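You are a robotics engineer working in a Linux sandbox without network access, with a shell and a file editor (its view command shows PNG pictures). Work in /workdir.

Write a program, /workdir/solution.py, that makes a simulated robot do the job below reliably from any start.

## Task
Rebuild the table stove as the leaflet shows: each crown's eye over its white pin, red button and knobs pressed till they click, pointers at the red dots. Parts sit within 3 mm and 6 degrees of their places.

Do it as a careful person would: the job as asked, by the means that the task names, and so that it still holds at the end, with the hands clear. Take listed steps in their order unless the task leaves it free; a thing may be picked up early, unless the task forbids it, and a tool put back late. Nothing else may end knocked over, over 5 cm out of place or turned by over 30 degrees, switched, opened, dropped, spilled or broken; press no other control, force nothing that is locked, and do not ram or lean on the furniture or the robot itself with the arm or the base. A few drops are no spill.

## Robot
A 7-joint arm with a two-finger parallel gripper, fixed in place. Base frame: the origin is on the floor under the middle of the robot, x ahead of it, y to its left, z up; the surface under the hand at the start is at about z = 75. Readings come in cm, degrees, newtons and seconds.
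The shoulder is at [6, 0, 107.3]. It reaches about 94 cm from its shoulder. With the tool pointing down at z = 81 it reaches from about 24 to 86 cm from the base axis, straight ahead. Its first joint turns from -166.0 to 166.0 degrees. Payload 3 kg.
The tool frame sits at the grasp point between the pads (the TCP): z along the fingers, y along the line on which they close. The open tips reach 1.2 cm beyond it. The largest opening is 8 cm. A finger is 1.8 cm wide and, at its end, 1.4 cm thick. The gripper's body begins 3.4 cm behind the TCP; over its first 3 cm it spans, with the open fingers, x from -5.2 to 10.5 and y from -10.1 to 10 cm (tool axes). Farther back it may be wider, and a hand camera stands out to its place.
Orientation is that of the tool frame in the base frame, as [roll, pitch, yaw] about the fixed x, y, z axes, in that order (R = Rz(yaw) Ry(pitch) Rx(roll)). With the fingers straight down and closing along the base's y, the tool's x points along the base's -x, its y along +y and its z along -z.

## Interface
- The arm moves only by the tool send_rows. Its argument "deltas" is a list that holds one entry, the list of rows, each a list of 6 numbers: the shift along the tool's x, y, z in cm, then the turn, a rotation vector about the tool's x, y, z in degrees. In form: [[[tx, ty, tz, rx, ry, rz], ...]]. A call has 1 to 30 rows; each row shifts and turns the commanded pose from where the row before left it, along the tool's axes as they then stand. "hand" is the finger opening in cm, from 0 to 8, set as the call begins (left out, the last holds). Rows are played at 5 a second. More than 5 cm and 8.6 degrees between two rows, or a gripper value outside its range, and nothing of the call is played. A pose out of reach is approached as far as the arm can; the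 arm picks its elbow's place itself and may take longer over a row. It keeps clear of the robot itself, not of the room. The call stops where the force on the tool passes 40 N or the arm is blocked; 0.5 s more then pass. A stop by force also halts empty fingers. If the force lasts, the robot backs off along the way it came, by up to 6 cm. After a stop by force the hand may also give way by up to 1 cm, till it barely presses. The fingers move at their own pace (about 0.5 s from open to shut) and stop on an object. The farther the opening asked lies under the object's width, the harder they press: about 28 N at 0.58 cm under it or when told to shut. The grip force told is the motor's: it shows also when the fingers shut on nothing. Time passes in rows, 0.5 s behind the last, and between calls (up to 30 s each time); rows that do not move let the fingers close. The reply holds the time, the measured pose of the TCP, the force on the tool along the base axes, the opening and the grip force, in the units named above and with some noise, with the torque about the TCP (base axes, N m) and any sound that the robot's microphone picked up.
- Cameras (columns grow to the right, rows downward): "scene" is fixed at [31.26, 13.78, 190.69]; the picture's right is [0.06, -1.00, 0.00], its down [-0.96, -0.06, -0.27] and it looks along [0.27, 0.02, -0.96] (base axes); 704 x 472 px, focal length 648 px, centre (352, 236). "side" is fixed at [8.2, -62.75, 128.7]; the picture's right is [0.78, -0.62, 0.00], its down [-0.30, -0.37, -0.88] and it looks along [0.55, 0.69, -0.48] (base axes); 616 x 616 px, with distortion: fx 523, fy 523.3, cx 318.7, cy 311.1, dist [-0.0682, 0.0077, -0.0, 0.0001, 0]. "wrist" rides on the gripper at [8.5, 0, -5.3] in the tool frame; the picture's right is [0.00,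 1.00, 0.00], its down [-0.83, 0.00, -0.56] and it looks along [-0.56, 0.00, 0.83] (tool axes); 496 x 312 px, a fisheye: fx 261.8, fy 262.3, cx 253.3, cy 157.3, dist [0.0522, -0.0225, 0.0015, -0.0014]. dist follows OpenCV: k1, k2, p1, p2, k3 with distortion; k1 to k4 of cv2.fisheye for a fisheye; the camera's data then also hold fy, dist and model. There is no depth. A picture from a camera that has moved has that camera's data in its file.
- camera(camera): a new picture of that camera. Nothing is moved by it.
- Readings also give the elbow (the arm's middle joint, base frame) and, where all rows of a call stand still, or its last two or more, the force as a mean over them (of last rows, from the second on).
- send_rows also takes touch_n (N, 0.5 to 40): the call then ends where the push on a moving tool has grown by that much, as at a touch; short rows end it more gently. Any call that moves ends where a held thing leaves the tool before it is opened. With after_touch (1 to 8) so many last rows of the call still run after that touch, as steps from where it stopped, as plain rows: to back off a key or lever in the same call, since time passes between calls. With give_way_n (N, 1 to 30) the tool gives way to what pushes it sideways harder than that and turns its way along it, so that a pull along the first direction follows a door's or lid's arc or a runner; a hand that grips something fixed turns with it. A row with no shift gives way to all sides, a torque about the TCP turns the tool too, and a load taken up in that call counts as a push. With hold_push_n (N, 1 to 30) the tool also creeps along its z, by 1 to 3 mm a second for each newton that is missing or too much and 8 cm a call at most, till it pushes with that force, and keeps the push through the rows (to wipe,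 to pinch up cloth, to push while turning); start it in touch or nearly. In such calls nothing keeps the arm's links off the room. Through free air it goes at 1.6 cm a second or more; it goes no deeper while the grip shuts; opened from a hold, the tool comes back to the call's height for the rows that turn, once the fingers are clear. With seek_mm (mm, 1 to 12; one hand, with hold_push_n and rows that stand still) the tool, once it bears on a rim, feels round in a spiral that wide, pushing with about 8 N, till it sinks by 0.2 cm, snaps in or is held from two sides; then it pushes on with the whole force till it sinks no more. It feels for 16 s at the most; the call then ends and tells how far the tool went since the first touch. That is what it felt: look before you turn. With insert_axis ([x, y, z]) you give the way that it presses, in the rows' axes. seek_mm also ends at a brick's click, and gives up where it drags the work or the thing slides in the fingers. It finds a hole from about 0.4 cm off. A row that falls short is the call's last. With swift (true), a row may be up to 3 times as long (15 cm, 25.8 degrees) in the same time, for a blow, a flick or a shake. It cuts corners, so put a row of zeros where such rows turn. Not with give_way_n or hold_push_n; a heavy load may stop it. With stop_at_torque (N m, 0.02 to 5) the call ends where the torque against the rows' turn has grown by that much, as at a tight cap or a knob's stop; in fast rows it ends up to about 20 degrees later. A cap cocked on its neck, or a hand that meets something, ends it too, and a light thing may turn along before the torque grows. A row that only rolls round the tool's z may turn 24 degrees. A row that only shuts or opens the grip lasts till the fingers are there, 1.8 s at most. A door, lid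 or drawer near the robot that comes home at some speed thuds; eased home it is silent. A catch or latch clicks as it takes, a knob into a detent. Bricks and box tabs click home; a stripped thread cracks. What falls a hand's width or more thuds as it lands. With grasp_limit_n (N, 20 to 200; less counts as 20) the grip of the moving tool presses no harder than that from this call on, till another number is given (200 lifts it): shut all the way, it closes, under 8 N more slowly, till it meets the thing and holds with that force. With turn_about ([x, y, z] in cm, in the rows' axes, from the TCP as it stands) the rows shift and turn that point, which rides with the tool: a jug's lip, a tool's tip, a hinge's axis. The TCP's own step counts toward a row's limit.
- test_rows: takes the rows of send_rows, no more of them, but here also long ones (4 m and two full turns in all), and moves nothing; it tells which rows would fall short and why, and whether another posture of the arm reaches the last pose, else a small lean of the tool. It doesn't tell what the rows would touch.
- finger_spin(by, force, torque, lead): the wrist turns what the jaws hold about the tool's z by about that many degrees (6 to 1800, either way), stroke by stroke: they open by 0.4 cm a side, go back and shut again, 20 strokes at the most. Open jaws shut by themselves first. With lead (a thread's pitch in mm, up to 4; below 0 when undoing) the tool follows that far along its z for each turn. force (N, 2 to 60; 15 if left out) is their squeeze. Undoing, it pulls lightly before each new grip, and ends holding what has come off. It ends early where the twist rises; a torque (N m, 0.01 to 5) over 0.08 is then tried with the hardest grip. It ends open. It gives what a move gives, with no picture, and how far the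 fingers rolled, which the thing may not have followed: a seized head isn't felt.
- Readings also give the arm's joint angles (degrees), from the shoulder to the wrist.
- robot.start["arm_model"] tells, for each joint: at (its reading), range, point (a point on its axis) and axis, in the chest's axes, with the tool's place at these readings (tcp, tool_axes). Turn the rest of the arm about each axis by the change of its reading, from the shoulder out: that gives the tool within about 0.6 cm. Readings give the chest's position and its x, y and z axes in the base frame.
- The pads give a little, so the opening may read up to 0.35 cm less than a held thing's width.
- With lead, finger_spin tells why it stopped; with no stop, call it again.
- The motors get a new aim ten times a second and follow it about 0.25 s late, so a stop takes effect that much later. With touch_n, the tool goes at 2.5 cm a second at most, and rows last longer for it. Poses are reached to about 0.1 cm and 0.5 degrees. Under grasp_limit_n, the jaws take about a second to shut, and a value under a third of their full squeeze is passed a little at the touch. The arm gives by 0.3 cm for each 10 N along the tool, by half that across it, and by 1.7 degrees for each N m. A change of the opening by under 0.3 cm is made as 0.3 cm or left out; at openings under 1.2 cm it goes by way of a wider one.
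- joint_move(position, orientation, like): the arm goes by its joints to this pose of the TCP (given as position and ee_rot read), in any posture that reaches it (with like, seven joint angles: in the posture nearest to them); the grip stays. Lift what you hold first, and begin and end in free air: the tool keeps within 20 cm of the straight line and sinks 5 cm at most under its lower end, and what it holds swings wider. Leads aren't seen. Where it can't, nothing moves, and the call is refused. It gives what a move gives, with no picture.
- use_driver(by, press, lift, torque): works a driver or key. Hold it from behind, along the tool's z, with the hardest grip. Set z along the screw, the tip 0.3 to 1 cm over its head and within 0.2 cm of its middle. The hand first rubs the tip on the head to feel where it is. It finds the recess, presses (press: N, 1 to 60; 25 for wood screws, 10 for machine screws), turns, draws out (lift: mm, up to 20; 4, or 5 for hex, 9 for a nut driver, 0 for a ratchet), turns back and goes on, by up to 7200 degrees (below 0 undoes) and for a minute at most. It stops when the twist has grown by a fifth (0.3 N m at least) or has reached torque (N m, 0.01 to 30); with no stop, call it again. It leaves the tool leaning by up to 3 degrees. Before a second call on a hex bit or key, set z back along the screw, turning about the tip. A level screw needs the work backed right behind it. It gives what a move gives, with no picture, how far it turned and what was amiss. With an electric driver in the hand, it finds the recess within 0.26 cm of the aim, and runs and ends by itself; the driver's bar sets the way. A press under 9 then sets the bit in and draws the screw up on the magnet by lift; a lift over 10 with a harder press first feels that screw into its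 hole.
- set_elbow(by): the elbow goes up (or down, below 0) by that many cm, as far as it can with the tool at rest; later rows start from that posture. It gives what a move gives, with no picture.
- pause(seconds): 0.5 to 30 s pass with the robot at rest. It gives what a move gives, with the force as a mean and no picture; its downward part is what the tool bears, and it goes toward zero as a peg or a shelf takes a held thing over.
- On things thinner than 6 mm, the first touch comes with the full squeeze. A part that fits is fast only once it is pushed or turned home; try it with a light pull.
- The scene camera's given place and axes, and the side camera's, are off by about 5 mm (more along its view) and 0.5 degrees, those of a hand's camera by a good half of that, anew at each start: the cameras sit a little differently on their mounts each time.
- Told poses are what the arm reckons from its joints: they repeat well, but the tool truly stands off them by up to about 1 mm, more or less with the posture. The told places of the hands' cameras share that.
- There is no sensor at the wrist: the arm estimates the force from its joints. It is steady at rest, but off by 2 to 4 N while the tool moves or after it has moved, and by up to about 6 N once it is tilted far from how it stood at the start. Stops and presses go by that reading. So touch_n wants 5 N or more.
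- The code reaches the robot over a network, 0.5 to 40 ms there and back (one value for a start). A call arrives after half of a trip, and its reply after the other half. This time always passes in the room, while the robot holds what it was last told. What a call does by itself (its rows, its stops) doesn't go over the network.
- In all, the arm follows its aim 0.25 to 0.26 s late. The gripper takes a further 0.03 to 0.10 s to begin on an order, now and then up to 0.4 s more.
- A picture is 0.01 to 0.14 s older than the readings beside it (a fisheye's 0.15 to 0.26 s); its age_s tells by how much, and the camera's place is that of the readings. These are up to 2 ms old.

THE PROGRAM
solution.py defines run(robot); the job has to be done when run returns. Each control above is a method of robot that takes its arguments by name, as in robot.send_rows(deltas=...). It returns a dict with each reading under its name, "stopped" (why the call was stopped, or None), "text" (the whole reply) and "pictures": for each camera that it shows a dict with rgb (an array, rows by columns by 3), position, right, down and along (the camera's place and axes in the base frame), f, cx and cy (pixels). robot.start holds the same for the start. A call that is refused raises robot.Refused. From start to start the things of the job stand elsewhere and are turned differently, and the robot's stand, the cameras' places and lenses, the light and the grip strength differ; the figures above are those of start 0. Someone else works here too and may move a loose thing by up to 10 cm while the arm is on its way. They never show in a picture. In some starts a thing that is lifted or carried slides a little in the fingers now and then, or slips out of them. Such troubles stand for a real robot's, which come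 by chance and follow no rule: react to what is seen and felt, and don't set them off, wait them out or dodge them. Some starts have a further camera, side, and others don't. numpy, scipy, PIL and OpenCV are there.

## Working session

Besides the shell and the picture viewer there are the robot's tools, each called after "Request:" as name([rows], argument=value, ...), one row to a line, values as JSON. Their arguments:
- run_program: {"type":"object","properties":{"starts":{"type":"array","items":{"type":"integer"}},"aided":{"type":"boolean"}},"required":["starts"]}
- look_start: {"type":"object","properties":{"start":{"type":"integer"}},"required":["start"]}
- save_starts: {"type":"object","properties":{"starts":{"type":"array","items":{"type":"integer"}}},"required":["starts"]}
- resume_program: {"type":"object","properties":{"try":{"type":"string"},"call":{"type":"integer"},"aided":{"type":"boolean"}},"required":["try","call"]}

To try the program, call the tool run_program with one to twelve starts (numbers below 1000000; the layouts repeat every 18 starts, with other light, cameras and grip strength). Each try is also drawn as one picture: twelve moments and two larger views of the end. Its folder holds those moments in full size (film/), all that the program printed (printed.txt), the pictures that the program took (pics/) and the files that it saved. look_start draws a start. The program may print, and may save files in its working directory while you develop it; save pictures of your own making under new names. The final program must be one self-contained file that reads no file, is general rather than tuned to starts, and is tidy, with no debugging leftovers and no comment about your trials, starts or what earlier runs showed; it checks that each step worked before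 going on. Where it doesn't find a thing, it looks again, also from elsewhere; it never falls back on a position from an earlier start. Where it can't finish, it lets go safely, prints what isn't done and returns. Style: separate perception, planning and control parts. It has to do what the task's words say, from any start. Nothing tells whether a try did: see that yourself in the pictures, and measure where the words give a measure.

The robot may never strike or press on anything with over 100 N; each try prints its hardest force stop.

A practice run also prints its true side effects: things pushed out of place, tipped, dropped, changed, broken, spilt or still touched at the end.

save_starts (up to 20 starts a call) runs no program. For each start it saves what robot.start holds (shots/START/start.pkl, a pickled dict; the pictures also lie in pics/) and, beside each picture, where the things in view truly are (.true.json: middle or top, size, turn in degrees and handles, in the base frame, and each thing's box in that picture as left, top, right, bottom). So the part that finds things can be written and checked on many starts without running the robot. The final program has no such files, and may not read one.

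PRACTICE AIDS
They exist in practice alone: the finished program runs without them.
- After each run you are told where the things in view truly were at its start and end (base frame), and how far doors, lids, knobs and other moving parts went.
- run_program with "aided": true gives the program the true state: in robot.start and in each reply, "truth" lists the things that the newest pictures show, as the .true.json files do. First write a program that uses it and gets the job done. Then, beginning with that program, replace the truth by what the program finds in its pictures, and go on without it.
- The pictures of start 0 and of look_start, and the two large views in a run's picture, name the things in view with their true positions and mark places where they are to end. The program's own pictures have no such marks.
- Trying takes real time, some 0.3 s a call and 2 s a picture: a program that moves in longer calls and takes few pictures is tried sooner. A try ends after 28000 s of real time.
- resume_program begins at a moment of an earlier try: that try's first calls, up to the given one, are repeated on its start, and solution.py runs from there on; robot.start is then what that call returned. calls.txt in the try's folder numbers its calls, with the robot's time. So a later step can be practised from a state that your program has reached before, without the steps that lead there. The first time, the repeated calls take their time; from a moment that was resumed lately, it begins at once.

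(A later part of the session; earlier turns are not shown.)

View /workdir/v/a.png

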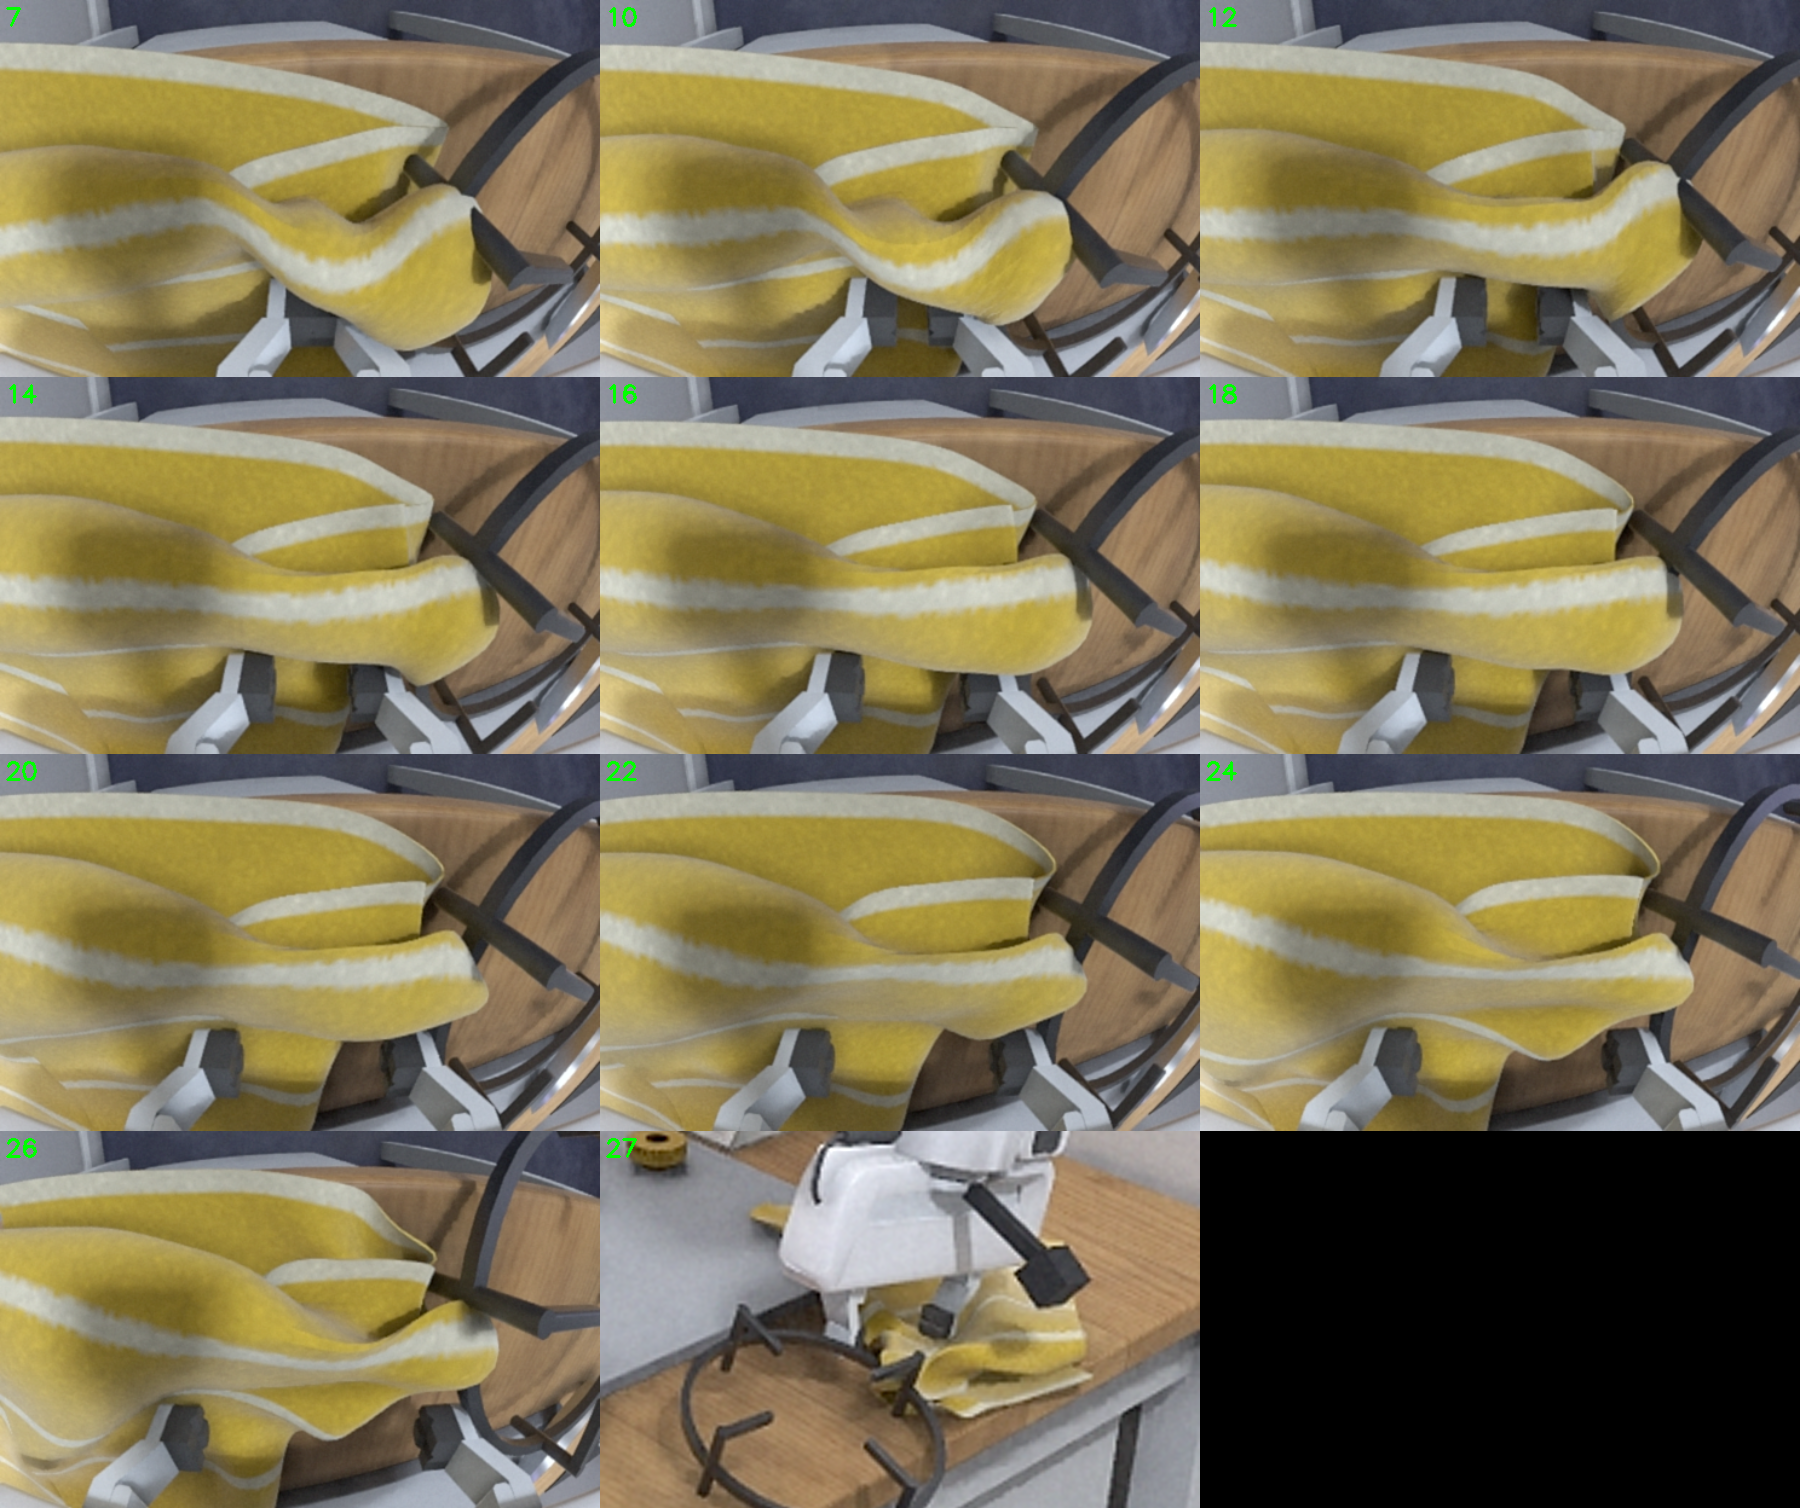

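```bash
cd /workdir && for r in 010_start13 010_start2; do grep -E "insert|sits_well" runs/$r/log.txt | cut -c1-150 | grep -v "right pan support False"; done; sed -n '/#11[0-9] /,/#14[0-9] /p' runs/010_start2/log.txt | cut -c1-200 | head -30
```

```text
#53 t91 insert left drip ring True left [0.03 0.01 0.07 | 0.2 0.1 -0.1] head 20 lean 29 reach 61.0 bend 59 roll 38 j7 44.4
#58 t96   fit in sits_well score 0.72 change [0.06 -0.03 -0.09 | 0.1 -0.0 0.0]
#58 t96 sits_well left drip ring True [0.06 -0.03 -0.09 | 0.1 -0.0 0.0]
#90 t140 insert right drip ring True left [-0.04 -0.05 0.05 | 0.0 -0.1 -0.1] head 70 lean 29 reach 67.0 bend 84 roll -68 j7 -62.5
#95 t146   fit in sits_well score 0.63 change [0.02 0.01 -0.09 | -0.1 0.1 -0.0]
#95 t146 sits_well right drip ring True [0.02 0.01 -0.09 | -0.1 0.1 -0.0]
#127 t184 insert large crown True left [0.04 0.05 0.02 | 0.0 0.1 0.1] head 40 lean 15 reach 52.3 bend 19 roll -21 j7 -12.0
#132 t190   fit in sits_well score 0.64 change [0.01 0.01 -0.05 | 0.2 -0.6 -1.1]
#132 t190 sits_well large crown True [0.01 0.01 -0.05 | 0.2 -0.6 -1.1]
#164 t226 insert small crown True left [0.06 0.05 -0.00 | 0.2 0.1 0.2] head 145 lean 5 reach 50.5 bend 32 roll -128 j7 -114.7
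#169 t231   fit in sits_well score 0.54 change [0.06 -0.09 -0.09 | -1.8 -0.2 1.8]
#169 t231 sits_well small crown True [0.06 -0.09 -0.09 | -1.8 -0.2 1.8]
#200 t269 insert large lid True left [0.03 -0.04 -0.17 | -0.0 0.1 0.0] head -160 lean 4 reach 56.0 bend 37 roll -173 j7 -152.4
#205 t275   fit in sits_well score 0.75 change [0.02 -0.22 -0.39 | 1.5 -3.7 -0.0]
#205 t275 sits_well large lid False [0.02 -0.22 -0.39 | 1.5 -3.7 -0.0]
#211 t281   fit in sits_well score 0.57 change [-0.05 0.00 -0.19 | 0.1 0.1 -0.0]
#211 t281 sits_well large lid True [-0.05 0.00 -0.19 | 0.1 0.1 -0.0]
#242 t318 insert small lid True left [0.03 0.03 -0.13 | -0.0 0.0 0.0] head 30 lean 4 reach 50.1 bend 32 roll -19 j7 -14.8
#247 t324   fit in sits_well score 0.58 change [0.05 -0.09 -0.13 | -9.0 -4.1 -0.0]
#247 t324 sits_well small lid False [0.05 -0.09 -0.13 | -9.0 -4.1 -0.0]
#253 t330   fit in sits_well score 0.42 change [0.13 -0.13 -0.06 | -1.8 -5.2 0.0]
#253 t330 sits_well small lid True [0.13 -0.13 -0.06 | -1.8 -5.2 0.0]
#284 t379 insert left pan support True left [-0.01 -0.02 -0.07 | 0.1 0.3 -0.1] head -45 lean 13 reach 61.6 bend 56 roll 55 j7 54.6
#289 t384   fit in sits_well score 0.74 change [0.08 -0.02 -0.12 | -0.2 -0.5 -0.1]
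#289 t384 sits_well left pan support True [0.08 -0.02 -0.12 | -0.2 -0.5 -0.1]
#324 t432 insert right pan support True left [-0.04 0.01 -0.06 | 0.0 -0.0 0.2] head -46 lean 3 reach 56.3 bend 45 roll 52 j7 49.4
#329 t438   fit in sits_well score 0.72 change [-0.03 0.04 -0.29 | 1.7 -0.1 -0.2]
#335 t445   fit in sits_well score 0.62 change [-0.01 0.06 0.10 | 0.3 -0.0 -0.3]
#335 t445 sits_well right pan support True [-0.01 0.06 0.10 | 0.3 -0.0 -0.3]
#377 t492 insert left knob True left [-0.10 -0.02 0.06 | -0.3 0.3 -0.0] head 90 lean 12 reach 50.0 bend 43 roll -45 j7 -39.3
#382 t498   fit in sits_well score 0.79 change [-0.03 0.01 -0.05 | 0.1 -0.1 -0.6]
#382 t498 sits_well left knob True [-0.03 0.01 -0.05 | 0.1 -0.1 -0.6]
#423 t547 insert right knob True left [-0.03 -0.00 0.07 | -0.1 0.2 -0.3] head -179 lean 1 reach 40.2 bend 26 roll -164 j7 -157.6
#428 t554   fit in sits_well score 0.70 change [-0.01 0.02 0.04 | -0.4 0.2 0.8]
#428 t554 sits_well right knob True [-0.01 0.02 0.04 | -0.4 0.2 0.8]
#467 t598 insert red button True left [0.04 0.02 -0.07 | 0.2 -0.2 0.2] head -0 lean 13 reach 48.0 bend 46 roll 17 j7 28.5
#472 t604   fit in sits_well score 0.92 change [-0.01 -0.03 0.06 | -0.5 0.5 0.0]
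#472 t604 sits_well red button True [-0.01 -0.03 0.06 | -0.5 0.5 0.0]
#59 t97 insert left drip ring True left [-0.04 -0.08 -0.17 | -0.1 0.1 0.1] head 12 lean 28 reach 64.3 bend 65 roll 36 j7 41.2
#64 t102   fit in sits_well score 0.74 change [0.13 0.07 -0.09 | -0.0 -0.1 0.0]
#64 t102 sits_well left drip ring True [0.13 0.07 -0.09 | -0.0 -0.1 0.0]
#97 t143 insert right drip ring True left [0.01 -0.03 0.04 | -0.0 -0.3 -0.2] head 11 lean 29 reach 60.6 bend 61 roll -35 j7 -29.1
#102 t148   fit in sits_well score 0.72 change [0.02 -0.03 -0.07 | 0.0 0.0 -0.0]
#102 t148 sits_well right drip ring True [0.02 -0.03 -0.07 | 0.0 0.0 -0.0]
#189 t287 insert large crown True left [-0.02 -0.06 -0.02 | 0.2 -0.1 -0.0] head 46 lean 1 reach 59.9 bend 45 roll -25 j7 -6.1
#194 t293   fit in sits_well score 0.65 change [-0.02 0.12 -0.08 | 0.5 -0.0 0.8]
#194 t293 sits_well large crown True [-0.02 0.12 -0.08 | 0.5 -0.0 0.8]
#225 t332 insert small crown True left [-0.01 -0.02 -0.02 | -0.1 -0.2 -0.3] head 175 lean 4 reach 57.4 bend 48 roll -169 j7 -141.2
#230 t337   fit in sits_well score 0.62 change [-0.03 -0.03 -0.03 | 0.3 0.3 -0.3]
#230 t337 sits_well small crown True [-0.03 -0.03 -0.03 | 0.3 0.3 -0.3]
#261 t376 insert large lid True left [-0.09 -0.07 -0.17 | -0.1 0.2 0.1] head 150 lean 5 reach 58.8 bend 42 roll -124 j7 -100.8
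#266 t382   fit in sits_well score 0.63 change [-0.04 0.03 -0.16 | -1.2 0.8 0.0]
#266 t382 sits_well large lid False [-0.04 0.03 -0.16 | -1.2 0.8 0.0]
#272 t388   fit in sits_well score 0.58 change [-0.06 -0.05 -0.17 | -1.8 0.3 -0.0]
#272 t388 sits_well large lid True [-0.06 -0.05 -0.17 | -1.8 0.3 -0.0]
#303 t427 insert small lid True left [-0.03 0.04 -0.20 | -0.2 0.1 -0.1] head 170 lean 3 reach 56.8 bend 46 roll -165 j7 -138.5
#308 t432   fit in sits_well score 0.62 change [0.06 0.15 -0.11 | 1.4 -1.0 0.0]
#308 t432 sits_well small lid True [0.06 0.15 -0.11 | 1.4 -1.0 0.0]
#344 t486 insert left pan support True left [0.02 -0.01 -0.04 | 0.2 0.2 0.1] head -46 lean 31 reach 68.8 bend 81 roll 47 j7 54.1
#349 t492   fit in sits_well score 0.73 change [0.02 -0.05 0.02 | -0.1 0.2 -0.2]
#349 t492 sits_well left pan support True [0.02 -0.05 0.02 | -0.1 0.2 -0.2]
#504 t686 insert right pan support True left [-0.26 0.04 -0.31 | 0.5 0.2 0.2] head -48 lean 3 reach 59.1 bend 43 roll 52 j7 50.9
#509 t692   fit in sits_well score 0.44 change [0.04 0.05 -0.07 | 1.1 -0.3 1.1]
#509 t692 sits_well right pan support True [0.04 0.05 -0.07 | 1.1 -0.3 1.1]
#551 t741 insert left knob True left [-0.03 0.01 0.01 | 0.1 0.2 -0.1] head 90 lean 12 reach 51.4 bend 43 roll -51 j7 -41.8
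#556 t747   fit in sits_well score 0.83 change [-0.01 0.01 -0.02 | -0.0 0.1 -0.1]
#556 t747 sits_well left knob True [-0.01 0.01 -0.02 | -0.0 0.1 -0.1]
#112 t159   identify 2 views score 0.76 (81.79 39.68 76.14 yaw -114.9 lean 0.5)
#112 t159   fit in find_near score 0.75 change [-0.00 0.01 -0.06 | -0.2 -0.1 -0.1]
#112 t159 examine large crown at [82.  39.8 76.5] -> True (81.80 39.68 76.14 yaw -115.0 lean 0.3)
#112 t159 plan_grasp large crown cost inf 
#112 t159 plan_grasp large crown cost 2.3 [0.37 -0.31 2.25 | 8.4 23.0 -39.4] head -155 lean 24 reach 70.0 bend 31 roll -176
#117 t170   fit in take score 0.69 change [0.02 0.01 0.06 | 0.2 -0.0 -0.4]
#123 t177    ! stopped in row 4: the held thing left the tool; the commande None [81.42, 39.51, 83.03] [-2.3, 0.9, -2.1] 0.0 
#123 t177 >>> The large crown: the arm was stopped (stopped in row 4: the held thing left the tool; the commanded pose is now the measured one).
#128 t189   fit in survey score 0.83 change [-0.01 -0.02 0.01 | 0.0 0.0 -0.0]
#128 t189 take_stock large crown (81.87 39.83 75.37 yaw -112.7 lean 2.2); small crown (82.05 -10.05 75.99 yaw 60.2 lean 4.2); large lid (73.03 39.67 76.20 yaw 0.0 lean 1.0); small lid (73.05 -7.52 76.
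#136 t210   identify 2 views score 0.65 (81.51 39.74 76.22 yaw -112.1 lean 1.2)
#136 t210   fit in find_near score 0.64 change [-0.01 0.02 0.01 | -0.4 0.0 -0.2]
#136 t210 examine large crown at [81.9 39.8 76.4] -> True (81.53 39.74 76.21 yaw -112.2 lean 0.4)
#136 t210 plan_grasp large crown cost inf 
#136 t210 plan_grasp large crown cost 2.5 [0.37 -0.31 2.25 | 8.4 23.0 -39.4] head -152 lean 24 reach 69.8 bend 30 roll -180
#142 t222   fit in take score 0.66 change [-0.05 0.13 0.03 | 0.1 0.3 -0.5]
```

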